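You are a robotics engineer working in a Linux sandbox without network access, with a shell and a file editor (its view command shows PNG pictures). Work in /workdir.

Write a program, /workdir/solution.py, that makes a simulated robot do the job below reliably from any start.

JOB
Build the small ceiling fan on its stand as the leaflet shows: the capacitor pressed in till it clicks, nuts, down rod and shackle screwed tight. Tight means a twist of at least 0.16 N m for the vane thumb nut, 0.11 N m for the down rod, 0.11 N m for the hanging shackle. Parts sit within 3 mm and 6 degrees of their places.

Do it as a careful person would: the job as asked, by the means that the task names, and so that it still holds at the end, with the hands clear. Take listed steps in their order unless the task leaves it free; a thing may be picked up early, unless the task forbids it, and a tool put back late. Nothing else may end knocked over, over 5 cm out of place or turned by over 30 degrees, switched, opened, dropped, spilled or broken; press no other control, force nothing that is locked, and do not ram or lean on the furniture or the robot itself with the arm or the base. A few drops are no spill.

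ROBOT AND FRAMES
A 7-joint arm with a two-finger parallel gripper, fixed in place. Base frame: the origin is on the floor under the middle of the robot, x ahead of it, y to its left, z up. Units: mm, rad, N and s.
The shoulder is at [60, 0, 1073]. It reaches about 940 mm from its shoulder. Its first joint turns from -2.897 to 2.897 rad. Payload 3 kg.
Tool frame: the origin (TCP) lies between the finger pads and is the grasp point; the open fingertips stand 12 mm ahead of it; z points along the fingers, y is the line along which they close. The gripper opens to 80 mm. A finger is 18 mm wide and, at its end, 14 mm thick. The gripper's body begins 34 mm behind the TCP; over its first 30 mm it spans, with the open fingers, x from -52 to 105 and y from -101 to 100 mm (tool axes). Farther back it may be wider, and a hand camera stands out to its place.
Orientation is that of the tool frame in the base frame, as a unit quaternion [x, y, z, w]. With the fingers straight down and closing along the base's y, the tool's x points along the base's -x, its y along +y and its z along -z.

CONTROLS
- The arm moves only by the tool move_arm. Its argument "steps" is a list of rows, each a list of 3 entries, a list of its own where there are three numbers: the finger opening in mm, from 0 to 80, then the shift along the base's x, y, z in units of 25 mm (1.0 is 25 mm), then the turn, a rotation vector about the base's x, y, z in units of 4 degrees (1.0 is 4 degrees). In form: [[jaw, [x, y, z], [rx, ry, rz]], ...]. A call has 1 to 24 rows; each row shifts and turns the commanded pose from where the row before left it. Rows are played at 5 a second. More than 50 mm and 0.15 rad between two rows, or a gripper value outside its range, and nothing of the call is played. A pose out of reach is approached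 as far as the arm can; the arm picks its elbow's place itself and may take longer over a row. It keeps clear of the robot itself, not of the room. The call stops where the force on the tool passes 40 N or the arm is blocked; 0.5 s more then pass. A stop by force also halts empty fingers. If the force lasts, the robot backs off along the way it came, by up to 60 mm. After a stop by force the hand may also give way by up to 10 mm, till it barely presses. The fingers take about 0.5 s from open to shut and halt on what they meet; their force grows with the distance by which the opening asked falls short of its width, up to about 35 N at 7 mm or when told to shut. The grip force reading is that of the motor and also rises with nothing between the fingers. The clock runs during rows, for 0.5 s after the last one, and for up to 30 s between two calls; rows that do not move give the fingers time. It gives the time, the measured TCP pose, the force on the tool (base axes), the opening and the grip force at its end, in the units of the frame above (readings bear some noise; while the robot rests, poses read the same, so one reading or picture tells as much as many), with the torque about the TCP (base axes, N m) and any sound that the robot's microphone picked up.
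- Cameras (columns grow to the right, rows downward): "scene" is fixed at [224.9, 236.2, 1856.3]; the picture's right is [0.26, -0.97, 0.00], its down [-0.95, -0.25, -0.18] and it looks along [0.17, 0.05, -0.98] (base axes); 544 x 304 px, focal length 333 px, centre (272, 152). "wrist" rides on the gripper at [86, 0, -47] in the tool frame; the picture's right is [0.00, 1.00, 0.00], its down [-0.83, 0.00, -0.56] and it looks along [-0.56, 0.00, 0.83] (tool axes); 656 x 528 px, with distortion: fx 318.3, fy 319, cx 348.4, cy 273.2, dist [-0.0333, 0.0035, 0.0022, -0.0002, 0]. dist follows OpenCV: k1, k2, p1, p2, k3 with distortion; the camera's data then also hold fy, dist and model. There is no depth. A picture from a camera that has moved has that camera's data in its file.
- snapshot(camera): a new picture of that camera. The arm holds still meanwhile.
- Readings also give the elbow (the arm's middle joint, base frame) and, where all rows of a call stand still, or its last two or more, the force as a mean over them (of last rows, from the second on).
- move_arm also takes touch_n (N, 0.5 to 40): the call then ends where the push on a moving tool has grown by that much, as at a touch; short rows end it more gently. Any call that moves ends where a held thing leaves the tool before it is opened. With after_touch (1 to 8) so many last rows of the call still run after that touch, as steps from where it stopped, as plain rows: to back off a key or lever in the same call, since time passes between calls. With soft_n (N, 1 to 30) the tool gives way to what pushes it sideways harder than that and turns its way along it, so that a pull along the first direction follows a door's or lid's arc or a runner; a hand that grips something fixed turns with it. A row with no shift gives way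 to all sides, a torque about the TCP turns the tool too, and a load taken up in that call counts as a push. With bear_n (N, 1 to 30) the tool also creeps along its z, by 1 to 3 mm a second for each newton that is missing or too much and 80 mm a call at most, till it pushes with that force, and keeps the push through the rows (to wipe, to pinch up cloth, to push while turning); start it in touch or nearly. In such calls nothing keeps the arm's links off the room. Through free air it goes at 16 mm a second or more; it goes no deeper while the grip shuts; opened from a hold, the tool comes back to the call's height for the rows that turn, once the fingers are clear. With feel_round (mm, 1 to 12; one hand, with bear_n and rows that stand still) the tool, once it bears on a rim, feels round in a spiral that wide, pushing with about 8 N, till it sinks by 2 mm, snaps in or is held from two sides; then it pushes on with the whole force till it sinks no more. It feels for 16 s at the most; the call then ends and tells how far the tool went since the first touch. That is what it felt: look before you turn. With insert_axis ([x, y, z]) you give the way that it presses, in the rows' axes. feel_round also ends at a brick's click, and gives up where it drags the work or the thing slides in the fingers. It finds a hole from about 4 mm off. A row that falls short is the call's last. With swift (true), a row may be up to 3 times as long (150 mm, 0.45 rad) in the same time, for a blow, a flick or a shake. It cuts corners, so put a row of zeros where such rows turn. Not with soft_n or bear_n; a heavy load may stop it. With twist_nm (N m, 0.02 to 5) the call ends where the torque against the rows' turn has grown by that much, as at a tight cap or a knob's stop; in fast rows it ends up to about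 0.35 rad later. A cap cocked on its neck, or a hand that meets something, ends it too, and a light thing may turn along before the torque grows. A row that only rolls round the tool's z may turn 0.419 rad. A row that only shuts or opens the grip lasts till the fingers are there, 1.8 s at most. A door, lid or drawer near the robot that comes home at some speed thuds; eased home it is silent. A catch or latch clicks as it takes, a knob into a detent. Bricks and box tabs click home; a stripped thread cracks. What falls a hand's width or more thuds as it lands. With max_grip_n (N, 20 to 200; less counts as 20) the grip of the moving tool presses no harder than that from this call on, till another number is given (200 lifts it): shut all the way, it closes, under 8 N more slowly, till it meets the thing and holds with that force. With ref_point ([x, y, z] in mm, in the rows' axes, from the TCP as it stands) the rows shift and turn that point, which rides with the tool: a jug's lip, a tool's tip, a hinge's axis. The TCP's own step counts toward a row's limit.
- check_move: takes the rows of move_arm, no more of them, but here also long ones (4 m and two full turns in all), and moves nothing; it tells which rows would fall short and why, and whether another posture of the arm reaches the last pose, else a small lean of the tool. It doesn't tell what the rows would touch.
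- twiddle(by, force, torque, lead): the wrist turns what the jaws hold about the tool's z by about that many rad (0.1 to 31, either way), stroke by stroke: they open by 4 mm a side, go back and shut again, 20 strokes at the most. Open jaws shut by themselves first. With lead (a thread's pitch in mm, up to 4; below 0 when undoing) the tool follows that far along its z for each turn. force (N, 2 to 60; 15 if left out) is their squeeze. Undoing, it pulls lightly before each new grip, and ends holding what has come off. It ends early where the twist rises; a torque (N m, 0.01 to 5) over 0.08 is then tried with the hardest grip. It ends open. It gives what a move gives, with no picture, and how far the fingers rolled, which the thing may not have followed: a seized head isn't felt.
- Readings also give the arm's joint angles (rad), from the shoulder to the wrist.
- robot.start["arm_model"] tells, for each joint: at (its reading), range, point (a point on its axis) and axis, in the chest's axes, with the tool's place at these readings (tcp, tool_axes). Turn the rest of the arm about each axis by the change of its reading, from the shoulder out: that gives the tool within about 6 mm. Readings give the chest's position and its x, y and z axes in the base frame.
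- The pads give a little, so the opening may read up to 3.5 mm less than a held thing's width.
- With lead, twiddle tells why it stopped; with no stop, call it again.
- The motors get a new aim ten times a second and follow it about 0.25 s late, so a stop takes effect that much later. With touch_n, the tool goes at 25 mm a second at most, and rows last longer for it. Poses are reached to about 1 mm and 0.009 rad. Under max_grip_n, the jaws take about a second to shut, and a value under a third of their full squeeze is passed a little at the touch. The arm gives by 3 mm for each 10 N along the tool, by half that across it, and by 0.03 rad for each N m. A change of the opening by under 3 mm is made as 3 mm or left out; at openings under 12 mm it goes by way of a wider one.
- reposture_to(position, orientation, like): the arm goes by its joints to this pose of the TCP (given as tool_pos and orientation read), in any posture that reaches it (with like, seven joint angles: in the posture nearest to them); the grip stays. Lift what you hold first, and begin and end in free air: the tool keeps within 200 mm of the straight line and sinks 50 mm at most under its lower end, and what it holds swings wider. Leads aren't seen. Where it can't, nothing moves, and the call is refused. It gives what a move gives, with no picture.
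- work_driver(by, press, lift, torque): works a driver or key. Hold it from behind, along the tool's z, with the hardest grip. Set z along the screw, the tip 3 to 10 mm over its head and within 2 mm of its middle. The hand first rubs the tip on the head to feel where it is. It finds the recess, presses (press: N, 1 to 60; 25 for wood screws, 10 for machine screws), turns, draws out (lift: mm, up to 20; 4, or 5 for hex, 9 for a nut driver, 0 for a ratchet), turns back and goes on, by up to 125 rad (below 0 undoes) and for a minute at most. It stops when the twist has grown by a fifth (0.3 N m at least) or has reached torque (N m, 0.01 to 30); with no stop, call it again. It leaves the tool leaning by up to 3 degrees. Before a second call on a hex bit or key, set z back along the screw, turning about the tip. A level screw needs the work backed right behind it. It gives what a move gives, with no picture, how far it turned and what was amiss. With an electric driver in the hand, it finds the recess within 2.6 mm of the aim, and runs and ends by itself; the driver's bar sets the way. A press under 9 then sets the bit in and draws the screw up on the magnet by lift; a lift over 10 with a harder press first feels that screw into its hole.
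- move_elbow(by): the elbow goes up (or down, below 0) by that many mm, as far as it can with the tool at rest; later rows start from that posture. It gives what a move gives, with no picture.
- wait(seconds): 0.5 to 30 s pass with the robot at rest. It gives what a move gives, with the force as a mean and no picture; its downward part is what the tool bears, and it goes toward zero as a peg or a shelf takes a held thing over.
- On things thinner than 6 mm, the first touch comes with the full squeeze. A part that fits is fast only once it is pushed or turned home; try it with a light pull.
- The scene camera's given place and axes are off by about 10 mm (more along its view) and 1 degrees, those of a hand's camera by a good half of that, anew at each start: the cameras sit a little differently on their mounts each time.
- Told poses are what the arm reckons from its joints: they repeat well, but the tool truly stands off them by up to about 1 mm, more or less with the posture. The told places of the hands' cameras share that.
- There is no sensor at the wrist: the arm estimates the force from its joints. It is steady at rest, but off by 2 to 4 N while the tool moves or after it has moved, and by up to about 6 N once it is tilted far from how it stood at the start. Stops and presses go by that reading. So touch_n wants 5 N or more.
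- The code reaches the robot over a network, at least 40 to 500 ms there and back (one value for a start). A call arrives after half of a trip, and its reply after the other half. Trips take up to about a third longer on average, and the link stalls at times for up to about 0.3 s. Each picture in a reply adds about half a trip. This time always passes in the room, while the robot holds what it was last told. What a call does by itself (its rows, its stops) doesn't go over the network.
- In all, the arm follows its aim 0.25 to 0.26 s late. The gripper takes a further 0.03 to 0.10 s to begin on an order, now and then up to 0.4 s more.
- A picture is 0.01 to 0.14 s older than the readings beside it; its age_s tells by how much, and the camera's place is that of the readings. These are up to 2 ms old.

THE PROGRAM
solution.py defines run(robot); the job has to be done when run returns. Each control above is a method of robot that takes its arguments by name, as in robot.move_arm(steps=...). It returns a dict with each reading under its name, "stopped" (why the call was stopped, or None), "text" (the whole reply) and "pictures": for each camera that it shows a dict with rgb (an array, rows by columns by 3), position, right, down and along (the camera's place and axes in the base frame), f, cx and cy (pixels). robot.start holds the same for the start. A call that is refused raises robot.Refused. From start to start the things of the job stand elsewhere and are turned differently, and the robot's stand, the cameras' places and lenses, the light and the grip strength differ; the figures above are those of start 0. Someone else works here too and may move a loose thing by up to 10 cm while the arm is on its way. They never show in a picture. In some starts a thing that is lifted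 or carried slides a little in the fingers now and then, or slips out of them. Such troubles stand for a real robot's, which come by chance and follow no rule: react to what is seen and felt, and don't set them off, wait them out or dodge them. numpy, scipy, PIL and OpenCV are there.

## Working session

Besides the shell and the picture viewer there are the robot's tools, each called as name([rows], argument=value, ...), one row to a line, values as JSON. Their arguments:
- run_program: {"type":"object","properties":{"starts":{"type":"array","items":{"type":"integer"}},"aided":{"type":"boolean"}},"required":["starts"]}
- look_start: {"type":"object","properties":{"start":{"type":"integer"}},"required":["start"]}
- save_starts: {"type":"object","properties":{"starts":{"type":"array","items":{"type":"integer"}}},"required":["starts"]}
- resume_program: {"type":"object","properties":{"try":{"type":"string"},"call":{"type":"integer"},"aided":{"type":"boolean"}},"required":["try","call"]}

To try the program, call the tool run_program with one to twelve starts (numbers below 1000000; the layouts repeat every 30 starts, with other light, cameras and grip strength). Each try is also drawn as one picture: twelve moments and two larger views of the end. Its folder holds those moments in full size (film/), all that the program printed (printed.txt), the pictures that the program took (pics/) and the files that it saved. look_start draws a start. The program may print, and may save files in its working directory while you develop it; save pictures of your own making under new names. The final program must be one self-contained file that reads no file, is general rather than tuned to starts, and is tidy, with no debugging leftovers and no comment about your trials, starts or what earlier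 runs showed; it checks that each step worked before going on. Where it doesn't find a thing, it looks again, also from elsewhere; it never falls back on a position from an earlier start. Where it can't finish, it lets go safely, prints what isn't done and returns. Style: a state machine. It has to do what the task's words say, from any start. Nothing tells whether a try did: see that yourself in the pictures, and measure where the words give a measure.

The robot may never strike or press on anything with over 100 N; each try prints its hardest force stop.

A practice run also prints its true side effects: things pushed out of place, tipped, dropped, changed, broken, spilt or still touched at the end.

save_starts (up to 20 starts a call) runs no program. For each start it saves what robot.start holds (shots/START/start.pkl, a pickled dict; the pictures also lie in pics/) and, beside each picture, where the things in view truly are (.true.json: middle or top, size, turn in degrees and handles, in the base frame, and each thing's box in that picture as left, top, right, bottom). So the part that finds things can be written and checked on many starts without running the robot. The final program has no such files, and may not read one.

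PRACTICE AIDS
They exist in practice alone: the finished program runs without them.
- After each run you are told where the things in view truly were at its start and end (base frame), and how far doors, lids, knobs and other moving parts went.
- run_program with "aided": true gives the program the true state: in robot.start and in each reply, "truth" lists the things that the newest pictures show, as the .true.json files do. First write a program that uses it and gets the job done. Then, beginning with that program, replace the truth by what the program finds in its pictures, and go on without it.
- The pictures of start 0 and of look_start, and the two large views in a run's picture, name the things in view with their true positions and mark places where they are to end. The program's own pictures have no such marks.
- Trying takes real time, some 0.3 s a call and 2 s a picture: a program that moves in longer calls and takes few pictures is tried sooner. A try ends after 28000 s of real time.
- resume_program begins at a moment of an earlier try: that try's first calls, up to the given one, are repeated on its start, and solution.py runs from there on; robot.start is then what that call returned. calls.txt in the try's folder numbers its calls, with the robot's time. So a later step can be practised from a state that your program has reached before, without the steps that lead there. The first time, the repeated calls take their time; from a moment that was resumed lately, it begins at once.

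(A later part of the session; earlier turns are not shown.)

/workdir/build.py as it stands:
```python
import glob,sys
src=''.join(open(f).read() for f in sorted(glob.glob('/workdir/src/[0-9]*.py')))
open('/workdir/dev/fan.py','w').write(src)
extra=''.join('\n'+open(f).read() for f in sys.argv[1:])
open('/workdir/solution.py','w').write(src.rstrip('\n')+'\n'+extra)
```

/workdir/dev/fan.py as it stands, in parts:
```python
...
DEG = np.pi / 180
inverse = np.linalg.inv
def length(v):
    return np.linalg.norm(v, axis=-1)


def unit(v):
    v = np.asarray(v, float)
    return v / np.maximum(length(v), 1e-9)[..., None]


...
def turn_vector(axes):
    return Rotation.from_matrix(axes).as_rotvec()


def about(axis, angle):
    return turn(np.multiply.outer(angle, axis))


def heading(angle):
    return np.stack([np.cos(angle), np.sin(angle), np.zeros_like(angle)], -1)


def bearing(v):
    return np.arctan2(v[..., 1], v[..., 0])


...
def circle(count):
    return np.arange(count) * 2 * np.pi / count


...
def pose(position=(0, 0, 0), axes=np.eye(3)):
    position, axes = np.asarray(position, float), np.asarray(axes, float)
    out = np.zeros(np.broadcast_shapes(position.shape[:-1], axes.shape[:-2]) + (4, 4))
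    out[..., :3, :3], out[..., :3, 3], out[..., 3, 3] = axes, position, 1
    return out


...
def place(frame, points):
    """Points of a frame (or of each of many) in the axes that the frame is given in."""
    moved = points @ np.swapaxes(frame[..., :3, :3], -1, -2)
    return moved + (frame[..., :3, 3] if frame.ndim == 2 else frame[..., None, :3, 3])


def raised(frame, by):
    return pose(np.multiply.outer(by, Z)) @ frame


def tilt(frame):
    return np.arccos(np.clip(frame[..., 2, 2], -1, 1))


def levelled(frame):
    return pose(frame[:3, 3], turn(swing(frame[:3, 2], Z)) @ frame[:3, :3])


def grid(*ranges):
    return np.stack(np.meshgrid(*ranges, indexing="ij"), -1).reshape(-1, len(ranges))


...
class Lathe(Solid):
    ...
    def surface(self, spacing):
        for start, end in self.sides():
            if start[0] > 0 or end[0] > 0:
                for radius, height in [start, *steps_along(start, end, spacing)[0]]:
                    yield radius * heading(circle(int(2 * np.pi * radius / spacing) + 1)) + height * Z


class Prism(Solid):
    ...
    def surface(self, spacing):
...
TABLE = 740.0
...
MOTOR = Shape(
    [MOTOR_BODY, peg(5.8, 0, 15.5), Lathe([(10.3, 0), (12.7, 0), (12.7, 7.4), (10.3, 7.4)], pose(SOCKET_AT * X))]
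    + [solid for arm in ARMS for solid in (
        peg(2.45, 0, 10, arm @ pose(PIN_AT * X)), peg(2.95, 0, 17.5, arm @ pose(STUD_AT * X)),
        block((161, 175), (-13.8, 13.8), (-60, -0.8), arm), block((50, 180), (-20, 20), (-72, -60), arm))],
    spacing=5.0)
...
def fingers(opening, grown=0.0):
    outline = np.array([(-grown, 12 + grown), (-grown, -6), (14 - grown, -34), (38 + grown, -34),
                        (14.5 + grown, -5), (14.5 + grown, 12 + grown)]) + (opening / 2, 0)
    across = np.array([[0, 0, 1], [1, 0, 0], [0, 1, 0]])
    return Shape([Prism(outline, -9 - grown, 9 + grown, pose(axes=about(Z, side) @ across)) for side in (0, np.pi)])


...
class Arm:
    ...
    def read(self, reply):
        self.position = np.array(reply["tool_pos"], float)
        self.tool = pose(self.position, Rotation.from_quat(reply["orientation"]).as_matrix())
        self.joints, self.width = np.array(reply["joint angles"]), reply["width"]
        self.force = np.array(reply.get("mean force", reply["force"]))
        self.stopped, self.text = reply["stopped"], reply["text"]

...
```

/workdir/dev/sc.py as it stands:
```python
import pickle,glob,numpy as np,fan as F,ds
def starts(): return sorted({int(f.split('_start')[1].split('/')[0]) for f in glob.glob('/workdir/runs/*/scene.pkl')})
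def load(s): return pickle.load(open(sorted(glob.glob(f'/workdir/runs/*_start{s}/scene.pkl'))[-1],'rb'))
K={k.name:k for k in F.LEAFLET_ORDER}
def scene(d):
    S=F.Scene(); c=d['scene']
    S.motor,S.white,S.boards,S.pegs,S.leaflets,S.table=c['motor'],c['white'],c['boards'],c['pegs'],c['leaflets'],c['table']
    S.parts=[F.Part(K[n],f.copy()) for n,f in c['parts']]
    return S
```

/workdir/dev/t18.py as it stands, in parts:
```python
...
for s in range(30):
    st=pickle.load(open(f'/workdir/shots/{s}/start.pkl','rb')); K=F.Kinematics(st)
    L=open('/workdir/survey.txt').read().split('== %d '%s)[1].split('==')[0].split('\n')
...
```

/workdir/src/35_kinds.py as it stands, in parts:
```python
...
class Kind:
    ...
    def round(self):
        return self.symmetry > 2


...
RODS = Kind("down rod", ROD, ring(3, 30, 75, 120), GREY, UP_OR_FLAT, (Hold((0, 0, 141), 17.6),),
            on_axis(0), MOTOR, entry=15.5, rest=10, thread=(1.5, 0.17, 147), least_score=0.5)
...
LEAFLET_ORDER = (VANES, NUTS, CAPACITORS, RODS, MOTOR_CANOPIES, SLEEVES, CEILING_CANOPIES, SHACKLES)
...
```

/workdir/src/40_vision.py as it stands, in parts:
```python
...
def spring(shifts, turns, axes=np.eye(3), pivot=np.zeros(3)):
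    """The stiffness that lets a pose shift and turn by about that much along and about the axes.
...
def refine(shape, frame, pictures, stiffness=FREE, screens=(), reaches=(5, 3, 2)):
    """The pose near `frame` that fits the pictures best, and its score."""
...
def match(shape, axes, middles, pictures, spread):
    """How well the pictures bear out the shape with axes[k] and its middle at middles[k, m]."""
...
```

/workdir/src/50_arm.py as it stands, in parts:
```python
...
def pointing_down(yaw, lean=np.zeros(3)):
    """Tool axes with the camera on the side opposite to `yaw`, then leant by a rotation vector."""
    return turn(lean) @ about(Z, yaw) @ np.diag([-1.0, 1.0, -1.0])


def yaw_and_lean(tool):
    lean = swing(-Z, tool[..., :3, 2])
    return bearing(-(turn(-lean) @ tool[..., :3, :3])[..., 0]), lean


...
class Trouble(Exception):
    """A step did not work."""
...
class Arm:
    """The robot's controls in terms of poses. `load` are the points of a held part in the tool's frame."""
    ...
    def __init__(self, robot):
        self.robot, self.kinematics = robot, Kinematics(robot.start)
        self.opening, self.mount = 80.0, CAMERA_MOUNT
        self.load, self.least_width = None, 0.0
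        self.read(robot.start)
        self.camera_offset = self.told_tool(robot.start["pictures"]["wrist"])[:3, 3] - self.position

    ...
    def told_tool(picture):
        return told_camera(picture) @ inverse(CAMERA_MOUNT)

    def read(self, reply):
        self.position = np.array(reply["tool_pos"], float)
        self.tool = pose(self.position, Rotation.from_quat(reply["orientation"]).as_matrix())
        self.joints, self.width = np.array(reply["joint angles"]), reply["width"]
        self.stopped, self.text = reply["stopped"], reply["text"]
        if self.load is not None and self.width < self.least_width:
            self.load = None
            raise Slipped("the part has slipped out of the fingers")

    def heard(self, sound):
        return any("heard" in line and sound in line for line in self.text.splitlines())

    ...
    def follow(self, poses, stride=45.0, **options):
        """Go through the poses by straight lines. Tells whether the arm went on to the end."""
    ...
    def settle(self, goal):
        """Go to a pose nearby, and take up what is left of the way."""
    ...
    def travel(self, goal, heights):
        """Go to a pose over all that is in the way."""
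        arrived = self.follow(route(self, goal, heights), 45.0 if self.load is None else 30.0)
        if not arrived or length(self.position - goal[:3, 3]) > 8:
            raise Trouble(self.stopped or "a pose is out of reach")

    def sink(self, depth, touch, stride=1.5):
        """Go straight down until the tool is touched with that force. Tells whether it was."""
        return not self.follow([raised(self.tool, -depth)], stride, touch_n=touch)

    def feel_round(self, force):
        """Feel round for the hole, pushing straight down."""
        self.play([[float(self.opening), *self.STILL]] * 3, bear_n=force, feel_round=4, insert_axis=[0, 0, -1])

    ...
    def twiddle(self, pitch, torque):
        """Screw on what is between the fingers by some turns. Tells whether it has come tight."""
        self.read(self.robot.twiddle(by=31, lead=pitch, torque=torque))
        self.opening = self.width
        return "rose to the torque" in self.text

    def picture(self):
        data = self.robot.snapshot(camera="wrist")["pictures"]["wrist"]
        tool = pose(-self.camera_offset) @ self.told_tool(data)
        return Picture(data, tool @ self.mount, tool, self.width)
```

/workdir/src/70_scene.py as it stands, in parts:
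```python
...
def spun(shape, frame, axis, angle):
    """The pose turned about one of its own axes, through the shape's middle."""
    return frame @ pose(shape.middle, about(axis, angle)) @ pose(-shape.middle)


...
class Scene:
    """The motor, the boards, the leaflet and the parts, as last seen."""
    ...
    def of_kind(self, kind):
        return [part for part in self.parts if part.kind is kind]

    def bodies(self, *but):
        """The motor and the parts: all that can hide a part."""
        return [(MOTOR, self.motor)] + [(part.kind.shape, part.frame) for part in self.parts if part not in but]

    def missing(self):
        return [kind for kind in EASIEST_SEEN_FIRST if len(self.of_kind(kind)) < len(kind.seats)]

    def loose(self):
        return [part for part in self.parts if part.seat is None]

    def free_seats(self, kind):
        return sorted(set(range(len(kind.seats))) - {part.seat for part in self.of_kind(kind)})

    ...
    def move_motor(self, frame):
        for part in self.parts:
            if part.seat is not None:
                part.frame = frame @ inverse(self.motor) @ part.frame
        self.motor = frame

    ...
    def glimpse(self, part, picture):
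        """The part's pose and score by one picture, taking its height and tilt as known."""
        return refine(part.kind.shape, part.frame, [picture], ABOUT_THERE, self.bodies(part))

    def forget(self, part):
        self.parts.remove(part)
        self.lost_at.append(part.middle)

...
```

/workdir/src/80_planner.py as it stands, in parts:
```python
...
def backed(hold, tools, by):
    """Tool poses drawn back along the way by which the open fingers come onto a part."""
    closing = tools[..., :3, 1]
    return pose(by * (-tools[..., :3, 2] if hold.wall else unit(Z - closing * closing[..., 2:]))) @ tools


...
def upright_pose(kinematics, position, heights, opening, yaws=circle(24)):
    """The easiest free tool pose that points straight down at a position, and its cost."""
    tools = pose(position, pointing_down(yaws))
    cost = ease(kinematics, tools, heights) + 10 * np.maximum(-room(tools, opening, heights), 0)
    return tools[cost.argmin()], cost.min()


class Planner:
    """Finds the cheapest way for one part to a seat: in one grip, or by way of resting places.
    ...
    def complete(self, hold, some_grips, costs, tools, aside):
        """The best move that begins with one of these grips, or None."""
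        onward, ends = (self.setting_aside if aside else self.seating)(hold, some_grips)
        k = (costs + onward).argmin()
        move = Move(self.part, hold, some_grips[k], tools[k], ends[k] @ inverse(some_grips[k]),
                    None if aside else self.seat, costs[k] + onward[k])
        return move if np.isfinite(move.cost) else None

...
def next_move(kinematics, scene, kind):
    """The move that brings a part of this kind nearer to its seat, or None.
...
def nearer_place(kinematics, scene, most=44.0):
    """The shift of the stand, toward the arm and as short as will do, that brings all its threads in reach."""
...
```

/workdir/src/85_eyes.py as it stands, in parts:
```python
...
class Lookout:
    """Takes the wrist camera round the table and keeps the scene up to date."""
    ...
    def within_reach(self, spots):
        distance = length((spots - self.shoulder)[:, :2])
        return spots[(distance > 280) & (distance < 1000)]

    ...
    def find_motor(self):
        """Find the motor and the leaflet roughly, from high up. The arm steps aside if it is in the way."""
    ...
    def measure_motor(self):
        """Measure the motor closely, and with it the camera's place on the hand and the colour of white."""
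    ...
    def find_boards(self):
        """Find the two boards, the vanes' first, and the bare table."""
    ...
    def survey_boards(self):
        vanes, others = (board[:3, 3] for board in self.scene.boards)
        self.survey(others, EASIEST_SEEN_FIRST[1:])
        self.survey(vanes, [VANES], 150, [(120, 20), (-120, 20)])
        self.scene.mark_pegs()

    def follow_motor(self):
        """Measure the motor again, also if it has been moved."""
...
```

```bash
cd /workdir; cat > src/90_job.py <<'EOF'
# ------------------------------------------------------------------- the part in the hand

def seen_grip(kind, grip, picture):
    """The grip as a picture shows it, allowing for a slide between the pads, and the score."""
    tool, shape = picture.tool, kind.shape

    def fit(frame, along_view, twist):
        middle = place(frame, shape.middle)
        view, closing = unit(tool[:3, 3] - picture.eye), tool[:3, 1]
        axes = np.c_[np.cross(closing, view), closing, view]
        return refine(shape, frame, [picture], spring((1, 1, along_view), (0.002, twist, 0.002), axes, tool[:3, 3] - middle))

    frame, score = fit(tool @ inverse(grip), 0.03, 0.003)
    if score < 0.5 or length((frame @ grip - tool)[:3, 3]) > 1.5:
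        slides = grid(np.arange(-12, 13, 1.5), [0.0], np.arange(-6, 19, 1.5))
        frames = tool @ pose(slides, about(Y, np.arange(-30, 31, 3) * DEG)[:, None]) @ inverse(grip)
        rough = match(shape, frames[:, 0, :3, :3], place(frames, shape.middle[None])[..., 0, :], [picture], 1.0)
        fits = [fit(start, 0.5, 0.03) for start in [frame, *frames.reshape(-1, 4, 4)[np.argsort(-rough.ravel())[:5]]]]
        frame, score = max(fits, key=lambda found: found[1])
    return inverse(frame) @ tool, score


# ---------------------------------------------------------------------- the state machine

State = enum.Enum("State", "FIND_FAN SURVEY DRAW_NEAR CHOOSE SEEK INSPECT TAKE SET_ASIDE FIT PRESS TIGHTEN CHECK "
                           "RECOVER REGAIN REVIEW LEAVE END")


class Job:
    """Each state is the method of the same name, which does one step and gives the next state."""

    MOST_SETBACKS, MOST_STEPS = 25, 400
    HOVER = 10.0

    def __init__(self, robot):
        self.arm, self.scene = Arm(robot), Scene()
        self.kinematics, self.lookout = self.arm.kinematics, Lookout(self.arm, self.scene)
        self.move, self.setbacks, self.searches = None, 0, 0
        self.surveyed, self.unsure = False, False

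    def run(self, state=State.FIND_FAN):
        for step in itertools.count():
            if state is State.END:
                return
            if state is not State.LEAVE and (self.setbacks > self.MOST_SETBACKS or step > self.MOST_STEPS):
                state = State.LEAVE
            try:
                state = getattr(self, state.name.lower())()
            except (Trouble, self.arm.robot.Refused) as trouble:
                self.set_back(f"{state.name.lower()}: {trouble}")
                state = State.END if state is State.LEAVE else State.RECOVER

    def set_back(self, what):
        print(what)
        self.setbacks += 1

    def find_fan(self):
        self.lookout.find_motor()
        self.lookout.measure_motor()
        self.lookout.find_boards()
        return State.SURVEY

    def survey(self):
        self.lookout.survey_boards()
        self.surveyed = True
        return State.DRAW_NEAR

    def draw_near(self):
        """Draw the stand a little nearer by the motor's middle stud, if its threads are out of easy reach."""
        arm, scene = self.arm, self.scene
        shift = nearer_place(self.kinematics, scene)
        if shift.any():
            heights = scene.heights()
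            tool = upright_pose(self.kinematics, scene.motor[:3, 3] + 16 * Z, heights, 22)[0]
            arm.opening = 22.0
            arm.travel(raised(tool, 20), heights)
            if arm.follow([tool], 3.0, touch_n=8):
                arm.grip(0)
                arm.follow([pose(shift) @ arm.tool], 3.0)
                scene.move_motor(pose((arm.position - tool[:3, 3]) * (1, 1, 0)) @ scene.motor)
                arm.grip(22)
            arm.follow([raised(arm.tool, 30)])
            self.lookout.follow_motor()
        return State.CHOOSE

    def choose(self):
        """Pick the next move, by the leaflet's order."""
        scene = self.scene
        kind = next((kind for kind in LEAFLET_ORDER if scene.free_seats(kind)), None)
        if kind is None:
            return State.REVIEW
        if scene.missing() and (scene.lost_at or not self.searches):
            return State.SEEK
        self.move = next_move(self.kinematics, scene, kind)
        if self.move is not None:
            return State.TAKE if self.move.part.inspected else State.INSPECT
        self.set_back(f"no {kind.name} can be taken")
        self.setbacks += 4
        for part in scene.of_kind(kind):
            if part.seat is None:
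                self.lookout.inspect(part)
        return State.SEEK if kind in scene.missing() else State.CHOOSE

    def seek(self):
        """Look for the missing parts: where they were last, then farther and farther afield."""
        scene, motor = self.scene, self.scene.motor[:3, 3]
        self.searches += 1
        afield = place(pose(motor, about(Z, self.searches)), np.vstack([300 * heading(circle(6)), 560 * heading(circle(10))]))
        places = [*scene.lost_at[::-1], motor, *(board[:3, 3] for board in scene.boards), *self.lookout.within_reach(afield)]
        for centre in places:
            self.lookout.survey(np.r_[centre[:2], TABLE], LEAFLET_ORDER)
            if not scene.missing():
                break
        scene.lost_at = []
        return State.CHOOSE

    def inspect(self):
        self.lookout.inspect(self.move.part)
        return State.CHOOSE

    def take(self):
        arm, scene, move = self.arm, self.scene, self.move
        part, hold = move.part, move.hold
        part.frame, part.inspected = move.tool @ inverse(move.grip), False
        arm.opening = hold.opening
        arm.travel(raised(backed(hold, move.tool, 15), 25), scene.heights())
        frame, score = scene.glimpse(part, arm.picture())
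        tool = pose(place(frame, move.grip[:3, 3]), frame[:3, :3] @ move.grip[:3, :3])
        if score < 0.7 * part.kind.least_score or length((tool - move.tool)[:3, 3]) > 4:
            self.set_back(f"the {part.kind.name} is not where it was")
            part.failed.append(move.tool)
            return State.CHOOSE
        part.frame = frame
        if arm.follow([backed(hold, tool, 15), tool], 3.0, touch_n=8):
            arm.settle(tool)
        short = (inverse(tool) @ arm.tool)[:3, 3]
        if length(short) < 3.5:
            arm.grip(0)
            if -4.5 < arm.width - hold.width < 2.5 and arm.width > hold.width / 3:
                move.grip = move.grip @ pose(short * (1, 0, 1))
                arm.load, arm.least_width = place(inverse(move.grip), part.kind.shape.surface(4.0)), arm.width / 3
                arm.follow([raised(arm.tool, 20)], 8.0)
                return State.SET_ASIDE if move.seat is None else State.FIT
        self.set_back(f"the fingers did not get hold of the {part.kind.name}")
        part.failed.append(move.tool)
        self.let_go()
        return State.CHOOSE

    def let_go(self):
        """Open the fingers and draw them off the part."""
        arm, move = self.arm, self.move
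        if arm.load is not None:
            move.part.frame = arm.tool @ inverse(move.grip)
        arm.grip(move.hold.opening)
        off = backed(move.hold, arm.tool, 15)
        arm.follow([off, raised(off, 15)], 8.0)

    def look_at_load(self):
        """Measure the part in the hand. Gives the picture, and whether the part has slid."""
        arm, move = self.arm, self.move
        picture = arm.picture()
        grip, score = seen_grip(move.part.kind, move.grip, picture)
        change = inverse(move.grip) @ grip
        if score < 0.3:
            return picture, False
        move.grip, arm.load = grip, place(inverse(grip), move.part.kind.shape.surface(4.0))
        return picture, length(change[:3, 3]) > 2.5 or length(turn_vector(change[:3, :3])) > 4 * DEG

    def replan(self, asides):
        """Choose anew where the held part goes. If nothing else will do, it goes back to where it lay."""
        move = self.move
        planner = Planner(self.kinematics, self.scene, move.part, self.scene.free_seats(move.part.kind)[0]
                          if move.seat is None else move.seat)
        moves = (planner.complete(move.hold, move.grip[None], np.zeros(1), move.tool[None], aside) for aside in asides)
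        back = dataclasses.replace(move, goal=move.tool @ inverse(move.grip), seat=None)
        self.move = next(filter(None, moves), back)
        return State.SET_ASIDE if self.move.seat is None else State.FIT

    def set_aside(self):
        arm, move = self.arm, self.move
        arm.travel(raised(move.goal @ move.grip, self.HOVER + 5), self.scene.heights(move.part))
        arm.sink(self.HOVER + 10, 5)
        self.let_go()
        return State.REGAIN if self.unsure else State.CHOOSE

    def fit(self):
        """Hold the part over its seat, line the two up by a picture of both, and put it on."""
        arm, scene, move = self.arm, self.scene, self.move
        part, kind = move.part, move.part.kind
        seat = scene.seat(kind, move.seat)
        carrier = scene.motor if kind.carrier is MOTOR else scene.seat(RODS, 0)
        over = raised(move.goal, seat[2, 3] + kind.entry + self.HOVER - move.goal[2, 3])
        for attempt in range(3):
            arm.travel(over @ move.grip, scene.heights(part))
            picture, slid = self.look_at_load()
            if slid:
                self.set_back(f"the {kind.name} has slid in the fingers")
                return self.replan((False, True))
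            screens = [body for body in scene.bodies(part) if body[0] is not kind.carrier]
            seen, score = refine(kind.carrier, carrier, [picture], ABOUT_THERE,
                                 [*screens, (kind.shape, arm.tool @ inverse(move.grip))])
            if score < 0.35:
                raise Trouble("the fan is not where it was")
            arm.settle(raised(seen @ inverse(carrier) @ over @ move.grip, 4 - self.HOVER))
            if self.put_on(seat, feel=attempt > 0):
                break
            self.set_back(f"the {kind.name} did not go on")
            arm.follow([over @ move.grip], 5.0)
        else:
            self.unsure = True
            return self.replan((True,))
        if kind.snaps and not part.fast and self.height_over(seat) < 2.5:
            self.set_back("the capacitor went in without a click: it is upside down")
            arm.follow([over @ move.grip], 5.0)
            move.grip, part.lettering = spun(kind.shape, pose(), X, np.pi) @ move.grip, 100.0
            return self.replan((True,))
        self.let_go()
        part.seat = move.seat
        return State.TIGHTEN if kind.thread else State.CHECK

    def height_over(self, seat):
        return (self.arm.tool @ inverse(self.move.grip) - seat)[2, 3]

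    def put_on(self, seat, feel):
        """Lower the held part onto its seat; if told to, feel round where it sticks. Tells whether it went on."""
        arm, move, kind = self.arm, self.move, self.move.part.kind
        lowest = (move.goal - seat)[2, 3] if kind.slides else kind.rest - 3
        gone_on = kind.entry - 12 if kind.slides else min(kind.rest + 4, (kind.entry + kind.rest) / 2)
        arm.sink(self.height_over(seat) - lowest, 10 if kind.slides else 6, 3.0 if kind.slides else 1.5)
        if kind.snaps:
            snapped = arm.heard("snap")
            arm.sink(self.height_over(seat) + 2, 20, 1.0)
            snapped |= arm.heard("snap")
            if feel and not snapped and self.height_over(seat) > 2.5:
                arm.feel_round(20)
                snapped = arm.heard("snap")
            move.part.fast = snapped
            return snapped or self.height_over(seat) < 2.5
        if feel and self.height_over(seat) > gone_on:
            arm.feel_round(8)
            if self.height_over(seat) < kind.entry - 2:
                arm.sink(max(self.height_over(seat) - lowest, 0.1), 8)
        return self.height_over(seat) < gone_on

    def press(self):
        """Push the capacitor home with the shut fingers."""
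        arm, part, heights = self.arm, self.move.part, self.scene.heights()
        top = place(part.frame, 36 * Z)
        arm.opening = 0.0
        arm.travel(upright_pose(self.kinematics, top + 20 * Z, heights, 0)[0], heights)
        arm.sink(22, 25, 1.0)
        part.fast = part.fast or arm.heard("snap")
        arm.follow([raised(arm.tool, 20)])
        self.setbacks += 1
        return State.CHECK

    def tighten(self):
        """Screw the part down from straight above until it is tight."""
        arm, scene, part = self.arm, self.scene, self.move.part
        kind, (pitch, torque, height) = part.kind, part.kind.thread
        yaws = circle(24) if kind.round else bearing(part.frame[:3, 0]) + circle(kind.symmetry)
        arm.opening = kind.holds[0].opening
        tool = upright_pose(self.kinematics, part.frame[:3, 3] + height * Z, scene.heights(part), arm.opening, yaws)[0]
        arm.travel(raised(tool, 25), scene.heights())
        if arm.follow([tool], 3.0, touch_n=8):
            arm.settle(tool)
            lowest = scene.seat(kind, part.seat)[2, 3] + height - 3
            for _ in range(4):
                if not part.fast and arm.position[2] > lowest:
                    part.fast = arm.twiddle(pitch, torque)
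        arm.follow([raised(arm.tool, 25)], 8.0)
        return State.CHECK

    def check(self):
        """See that the part sits in its place; if it does not, go back to the step that it needs."""
        scene, part = self.scene, self.move.part
        kind, frame = part.kind, self.lookout.on_fan(part)
        if frame is None:
            self.set_back(f"the {kind.name} does not show on its seat")
            scene.forget(part)
            return State.REGAIN
        seat = scene.seat(kind, part.seat)
        offset = (inverse(seat) @ frame)[:3, 3]
        on_axis, down = length(offset[:2]) < 2.5, offset[2] < 2
        if on_axis and down and (part.fast or not (kind.thread or kind.snaps)):
            part.frame, part.done, self.searches = pose(seat[:3, 3], levelled(frame)[:3, :3]), True, 1
            return State.CHOOSE
        self.set_back(f"the {kind.name} is not home")
        part.frame, part.fast = frame, False
        if on_axis and kind.thread and offset[2] < kind.rest + 2.5:
            return State.TIGHTEN
        if on_axis and kind.snaps and not down and offset[2] < kind.entry + 1:
            return State.PRESS
        part.seat = None
        return State.CHOOSE

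    def recover(self):
        """After a trouble: get the hand clear, and put down what it holds."""
        arm, scene, move = self.arm, self.scene, self.move
        self.unsure = True
        if arm.load is None and arm.opening == 0:
            arm.grip(min(arm.width + 9, 80))
            if move is not None and move.part in scene.loose():
                move.part.frame = arm.tool @ inverse(move.grip)
                scene.forget(move.part)
        arm.follow([raised(arm.tool, 40)], 10.0)
        if arm.load is not None:
            return self.replan((True,))
        return State.REGAIN if self.surveyed else State.FIND_FAN

    def regain(self):
        """After a trouble: see again where the fan and the loose parts are."""
        scene = self.scene
        self.lookout.follow_motor()
        self.unsure = False
        if self.move is not None and self.move.part in scene.parts and self.move.part.seat is not None:
            return State.CHECK
        if not scene.lost_at:
            self.lookout.survey(scene.boards[1][:3, 3], LEAFLET_ORDER)
        return State.CHOOSE

    def review(self):
        return State.LEAVE

    def leave(self):
        """Put down what is held, take the hand clear, and tell what is not done."""
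        arm, scene = self.arm, self.scene
        for kind in LEAFLET_ORDER:
            if wanting := len(kind.seats) - sum(part.done for part in scene.of_kind(kind)):
                print(f"not done: {wanting} x {kind.name}")
        if arm.load is not None:
            self.replan((True,))
            self.set_aside()
        if scene.motor is not None:
            facing = bearing(scene.motor[:3, 3] - self.kinematics.shoulder)
            arm.travel(pose(self.kinematics.shoulder + 400 * heading(facing) + 50 * Z, pointing_down(facing)),
                       scene.heights(wary=True))
        return State.END


def run(robot):
    Job(robot).run()
EOF
cat > dev/wrap.py <<'EOF'
import pickle,sys,traceback,time,os,glob
class _P(pickle.Pickler):
    def persistent_id(s,o):
        if o is s.robot: return 'robot'
        if isinstance(o,Picture): return 'none'
        if isinstance(o,Hold): return [('hold',k.name,i) for k in LEAFLET_ORDER for i,h in enumerate(k.holds) if h is o][0]
        if isinstance(o,Kind): return ('kind',o.name)
        if isinstance(o,type) and globals().get(o.__name__) is o and o.__module__==Job.__module__: return ('g',o.__name__)
class _U(pickle.Unpickler):
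    def persistent_load(s,p):
        K={k.name:k for k in LEAFLET_ORDER}
        if p=='robot': return s.robot
        if p=='none': return None
        return K[p[1]].holds[p[2]] if p[0]=='hold' else K[p[1]] if p[0]=='kind' else globals()[p[1]]
class _R:
    def __init__(s,r): s.r=r; s.start=r.start; s.Refused=r.Refused; s.n=0; s.t=0; s.truth={}; s.pics=0; s.state=''; s.last=r.start
    def __getattr__(s,name):
        f=getattr(s.r,name)
        def g(**k):
            o=f(**k); s.n+=1; s.t=o['time']; s.last=o
            if name=='snapshot':
                if o.get('truth') is not None: s.truth=o['truth']
                if k['camera']=='wrist':
                    d=dict(o['pictures']['wrist']); rgb=d.pop('rgb'); cv2.imwrite('p/%04d.png'%s.n,rgb[:,:,::-1])
                    a=s.job.arm; pickle.dump(dict(data=d,tool=pose(-a.camera_offset)@a.told_tool(o['pictures']['wrist']),mount=a.mount,width=a.width,state=s.state,truth=o.get('truth')),open('p/%04d.pkl'%s.n,'wb'))
            else:
                ex=[l for l in o['text'].split('\n') if not l.startswith(('chest','elbow','joint','time','tool_pos','orient','force','mean force','torque','width','gripper_force','stops so')) and l.strip()]
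                opt={a:b for a,b in k.items() if a!='steps'}
                if ex or opt or s.state in('take','fit'): print('    .%d %s'%(s.n,name[:4]),opt or '','p',np.round(o['tool_pos'],1),'F',np.round(o['force'],1),'T%.2f'%o['torque'][2],'w',o['width'],' | '.join(ex)[:170])
            return o
        return g
def _spy(name,show):
    f=globals()[name]
    def g(*a,**k):
        r=f(*a,**k); show(r,*a,**k); return r
    globals()[name]=g
def _deg(T): return np.degrees(turn_vector(T[:3,:3])).round(1)
def run(robot):
    sys.stdout=open("log.txt","w",buffering=1); np.set_printoptions(precision=2,suppress=True,linewidth=220)
    os.makedirs('p',exist_ok=True); os.makedirs('s',exist_ok=True)
    R=_R(robot); state=State.FIND_FAN
    if robot.start['time']>1:
        f=open('/workdir/dev/resume.txt').read().strip(); u=_U(open(f,'rb')); u.robot=R; job,name,R.n=u.load(); state=State[name.upper()]
        job.arm.read(robot.start); print('RESUMED',f,name)
    else:
        job=Job(R); pickle.dump({k:v for k,v in robot.start.items() if k!='pictures'},open('start.pkl','wb'))
    R.job=job
    _spy('seen_grip',lambda r,k,g,p: print('    grip: part moved in hand',(inverse(r[0])@g)[:3,3],_deg(inverse(r[0])@g),'score %.2f'%r[1]))
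    def ref(r,shape,frame,pics,st=None,*a,**k):
        if st is ABOUT_THERE and R.state in('take','fit','check'): print('    seen',R.state,place(r[0],shape.middle)-place(frame,shape.middle),_deg(r[0]@inverse(frame)),'score %.2f'%r[1])
    _spy('refine',ref)
    of=Lookout.on_fan
    def on_fan(s,part):
        f=of(s,part)
        if f is not None: e=inverse(s.scene.seat(part.kind,part.seat))@f; print('    on fan',e[:3,3],'tilt %.1f'%np.degrees(tilt(e)))
        return f
    Lookout.on_fan=on_fan
    def wrap_state(name):
        f=getattr(Job,name)
        def g(s):
            if R.state and name=='set_aside' and R.state=='leave': return f(s)
            R.state=name; m=s.move
            p=_P(open('s/%04d_%s.pkl'%(R.n,name),'wb')); p.robot=R; p.dump((s,name,R.n)); del p
            d=''
            if m is not None and name in('inspect','take','fit','set_aside','tighten','check'):
                d='%s %s t%.0f'%(m.part.kind.name,m.part.middle.round(),np.degrees(tilt(m.part.frame)))
                if name=='take': d+=' H%d lean %.0f/%.0f cost %.1f seat %s let %.0f'%(m.part.kind.holds.index(m.hold),*[np.degrees(length(yaw_and_lean(T)[1])) for T in (m.tool,m.goal@m.grip)],m.cost,m.seat,m.part.lettering)
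            if name!='choose': print('%d t=%.0f cpu=%.0f %s %s'%(R.n,R.t,time.process_time(),name.upper(),d))
            return f(s)
        setattr(Job,name,g)
    for st in State:
        if st is not State.END: wrap_state(st.name.lower())
    sb=Job.set_back
    Job.set_back=lambda s,w: sb(s,'!! '+w)
    if os.path.exists('/workdir/dev/hook.py'): exec(open('/workdir/dev/hook.py').read(),globals()|locals())
    try: job.run(state)
    except Exception: traceback.print_exc(file=sys.stdout)
    import resource
    msg='END setbacks %d calls %d cpu %.0f MB %.0f done %d'%(job.setbacks,R.n,time.process_time(),resource.getrusage(0).ru_maxrss/1e3,sum(p.done for p in job.scene.parts))
    print(msg); print(msg,file=sys.__stdout__)
EOF
python build.py dev/wrap.py; cd dev; OMP_NUM_THREADS=1 python t19.py 19
```

```text
19 7s 4274 shift 0 | van 0/0 c0.4 | van 0/0 c1.4 | van 0/0 c0.2 | thu 8/8 c0.2 | thu 20/28 c2.3 | thu 0/0 c0.0 | cap>ASIDE(z750 t90) 2/2 c16.7 | cap>ASIDE(z830 t0) 34/56 c7.5 | cap 0/0 c0.0 | dow 12/12 c0.2 | mot 0/0 c3.2 | sle 0/0 c2.7 | cei 0/0 c2.1 | sha 46/44 c4.0
```

run_program(starts=[27,25], aided=true)

```text
start 27: the program ran to its end; ended at 0 s after 1 calls; force stops 0; side effects: none; picture: runs/016_start27/film.png
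truly, at the start (base frame, mm): fan motor middle [525.0, 424.0, 785.0], turned -47.0 degrees; fan vane middle [171.0, 638.0, 766.0], turned 45.0 degrees; fan vane middle [231.0, 578.0, 766.0], turned 45.0 degrees; fan vane middle [291.0, 518.0, 766.0], turned 45.0 degrees; motor canopy middle [732.0, 271.0, 780.0], turned -141.0 degrees; rod sleeve middle [635.0, 156.0, 763.0], turned 77.0 degrees; ceiling canopy middle [659.0, 4.0, 772.0], turned -152.0 degrees; vane thumb nut middle [560.0, 115.0, 755.0], turned -17.0 degrees; vane thumb nut middle [704.0, 173.0, 755.0], turned -59.0 degrees; vane thumb nut middle [627.0, 214.0, 755.0], turned -45.0 degrees; capacitor middle [609.0, 78.0, 758.0], turned 84.0 degrees; down rod middle [800.0, 126.0, 832.0], turned -45.0 degrees; hanging shackle middle [759.0, 51.0, 761.0], turned -95.0 degrees; parts board middle [680.0, 126.0, 750.0], turned -45.0 degrees
truly, at the end (base frame, mm): fan motor middle [525.0, 424.0, 785.0], turned -47.0 degrees; fan vane middle [171.0, 638.0, 766.0], turned 45.0 degrees; fan vane middle [231.0, 578.0, 766.0], turned 45.0 degrees; fan vane middle [291.0, 518.0, 766.0], turned 45.0 degrees; motor canopy middle [732.0, 271.0, 780.0], turned -141.0 degrees; rod sleeve middle [635.0, 156.0, 763.0], turned 77.0 degrees; ceiling canopy middle [659.0, 4.0, 772.0], turned -152.0 degrees; vane thumb nut middle [560.0, 115.0, 755.0], turned -17.0 degrees; vane thumb nut middle [704.0, 173.0, 755.0], turned -59.0 degrees; vane thumb nut middle [627.0, 214.0, 755.0], turned -45.0 degrees; capacitor middle [609.0, 78.0, 758.0], turned 84.0 degrees; down rod middle [800.0, 126.0, 832.0], turned -45.0 degrees; hanging shackle middle [759.0, 51.0, 761.0], turned -95.0 degrees; parts board middle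 [680.0, 126.0, 750.0], turned -45.0 degrees
END setbacks 0 calls 1 cpu 0 MB 102 done 0

start 25: the program ran to its end; ended at 0 s after 1 calls; force stops 0; side effects: none; picture: runs/016_start25/film.png
truly, at the start (base frame, mm): fan motor middle [504.0, 332.0, 785.0], turned -44.0 degrees; fan vane middle [214.0, 616.0, 766.0], turned 49.0 degrees; fan vane middle [278.0, 560.0, 766.0], turned 49.0 degrees; fan vane middle [341.0, 503.0, 766.0], turned 49.0 degrees; motor canopy middle [711.0, 186.0, 782.0], turned 11.0 degrees; rod sleeve middle [832.0, 96.0, 759.0], turned 73.0 degrees; ceiling canopy middle [667.0, -65.0, 772.0], turned -111.0 degrees; vane thumb nut middle [494.0, 61.0, 751.0], turned -58.0 degrees; vane thumb nut middle [579.0, 105.0, 755.0], turned -45.0 degrees; vane thumb nut middle [612.0, 153.0, 755.0], turned -54.0 degrees; capacitor middle [632.0, 66.0, 758.0], turned -100.0 degrees; down rod middle [795.0, 59.0, 832.0], turned -45.0 degrees; hanging shackle middle [692.0, 39.0, 761.0], turned 45.0 degrees; parts board middle [276.0, 557.0, 750.0], turned -41.0 degrees; sewing kit middle [165.0, 710.0, 748.0], turned -40.0 degrees
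truly, at the end (base frame, mm): fan motor middle [504.0, 332.0, 785.0], turned -44.0 degrees; fan vane middle [214.0, 616.0, 766.0], turned 49.0 degrees; fan vane middle [278.0, 560.0, 766.0], turned 49.0 degrees; fan vane middle [341.0, 503.0, 766.0], turned 49.0 degrees; motor canopy middle [711.0, 186.0, 782.0], turned 11.0 degrees; rod sleeve middle [832.0, 96.0, 759.0], turned 73.0 degrees; ceiling canopy middle [667.0, -65.0, 772.0], turned -111.0 degrees; vane thumb nut middle [494.0, 61.0, 751.0], turned -58.0 degrees; vane thumb nut middle [579.0, 105.0, 755.0], turned -45.0 degrees; vane thumb nut middle [612.0, 153.0, 755.0], turned -54.0 degrees; capacitor middle [632.0, 66.0, 758.0], turned -100.0 degrees; down rod middle [795.0, 59.0, 832.0], turned -45.0 degrees; hanging shackle middle [692.0, 39.0, 761.0], turned 45.0 degrees; parts board middle [276.0, 557.0, 750.0], turned -41.0 degrees; sewing kit middle [165.0, 710.0, 748.0], turned -40.0 degrees
END setbacks 0 calls 1 cpu 0 MB 102 done 0
```

```bash
cd /workdir; cat runs/016_start27/log.txt | tail
```

```text
    guess, score = self.guess_motor()
                   ~~~~~~~~~~~~~~~~^^
  File "solution.py", line 1448, in guess_motor
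    data = self.arm.robot.snapshot(camera="scene")["pictures"]["scene"]
           ~~~~~~~~~~~~~~~~~~~~~~~^^^^^^^^^^^^^^^^
  File "solution.py", line 1984, in g
    o=f(**k); s.n+=1; s.t=o['time']; s.last=o
                          ~^^^^^^^^
KeyError: 'time'
END setbacks 0 calls 1 cpu 0 MB 102 done 0
```

```bash
cd /workdir; sed -i "s/s.t=o\['time'\]; /s.t=o.get('time',s.t); /" dev/wrap.py; python build.py dev/wrap.py; python -m pyflakes solution.py 2>&1 | head
```

```text
python3.13: No module named pyflakes
```

run_program(starts=[27], aided=true)

```text
start 27: the program ran to its end; ended at 1206 s after 414 calls; force stops 0; side effects: none; picture: runs/017_start27/film.png
truly, at the start (base frame, mm): fan motor middle [525.0, 424.0, 785.0], turned -47.0 degrees; fan vane middle [171.0, 638.0, 766.0], turned 45.0 degrees; fan vane middle [231.0, 578.0, 766.0], turned 45.0 degrees; fan vane middle [291.0, 518.0, 766.0], turned 45.0 degrees; motor canopy middle [732.0, 271.0, 780.0], turned -141.0 degrees; rod sleeve middle [635.0, 156.0, 763.0], turned 77.0 degrees; ceiling canopy middle [659.0, 4.0, 772.0], turned -152.0 degrees; vane thumb nut middle [560.0, 115.0, 755.0], turned -17.0 degrees; vane thumb nut middle [704.0, 173.0, 755.0], turned -59.0 degrees; vane thumb nut middle [627.0, 214.0, 755.0], turned -45.0 degrees; capacitor middle [609.0, 78.0, 758.0], turned 84.0 degrees; down rod middle [800.0, 126.0, 832.0], turned -45.0 degrees; hanging shackle middle [759.0, 51.0, 761.0], turned -95.0 degrees; parts board middle [680.0, 126.0, 750.0], turned -45.0 degrees
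truly, at the end (base frame, mm): fan motor middle [524.0, 424.0, 785.0], turned -47.0 degrees; fan vane middle [517.0, 598.0, 818.0], turned 103.0 degrees; fan vane middle [438.0, 344.0, 818.0], turned -137.0 degrees; ceiling canopy middle [659.0, 4.0, 772.0], turned -152.0 degrees; vane thumb nut middle [534.0, 523.0, 825.0], turned -38.0 degrees; vane thumb nut middle [495.0, 397.0, 825.0], turned -41.0 degrees; down rod middle [800.0, 126.0, 832.0], turned -45.0 degrees; hanging shackle middle [759.0, 51.0, 761.0], turned -95.0 degrees; leaflet middle [746.0, 587.0, 873.0], turned -48.0 degrees
truly, parts that move: cream welcome box right inner wall turns from 90 (shut) to 0 (open) degrees: 0 at the start, 0 to 0 on the way, 0 at the end; cream welcome box right front ear turns from 90 (shut) to 0 (open) degrees: -0 at the start, -0 to -0 on the way, -0 at the end; cream welcome box right wall top turns from 90 (shut) to 0 (open) degrees: 0 at the start, 0 to 0 on the way, 0 at the end
END setbacks 27 calls 414 cpu 69 MB 331 done 6
```

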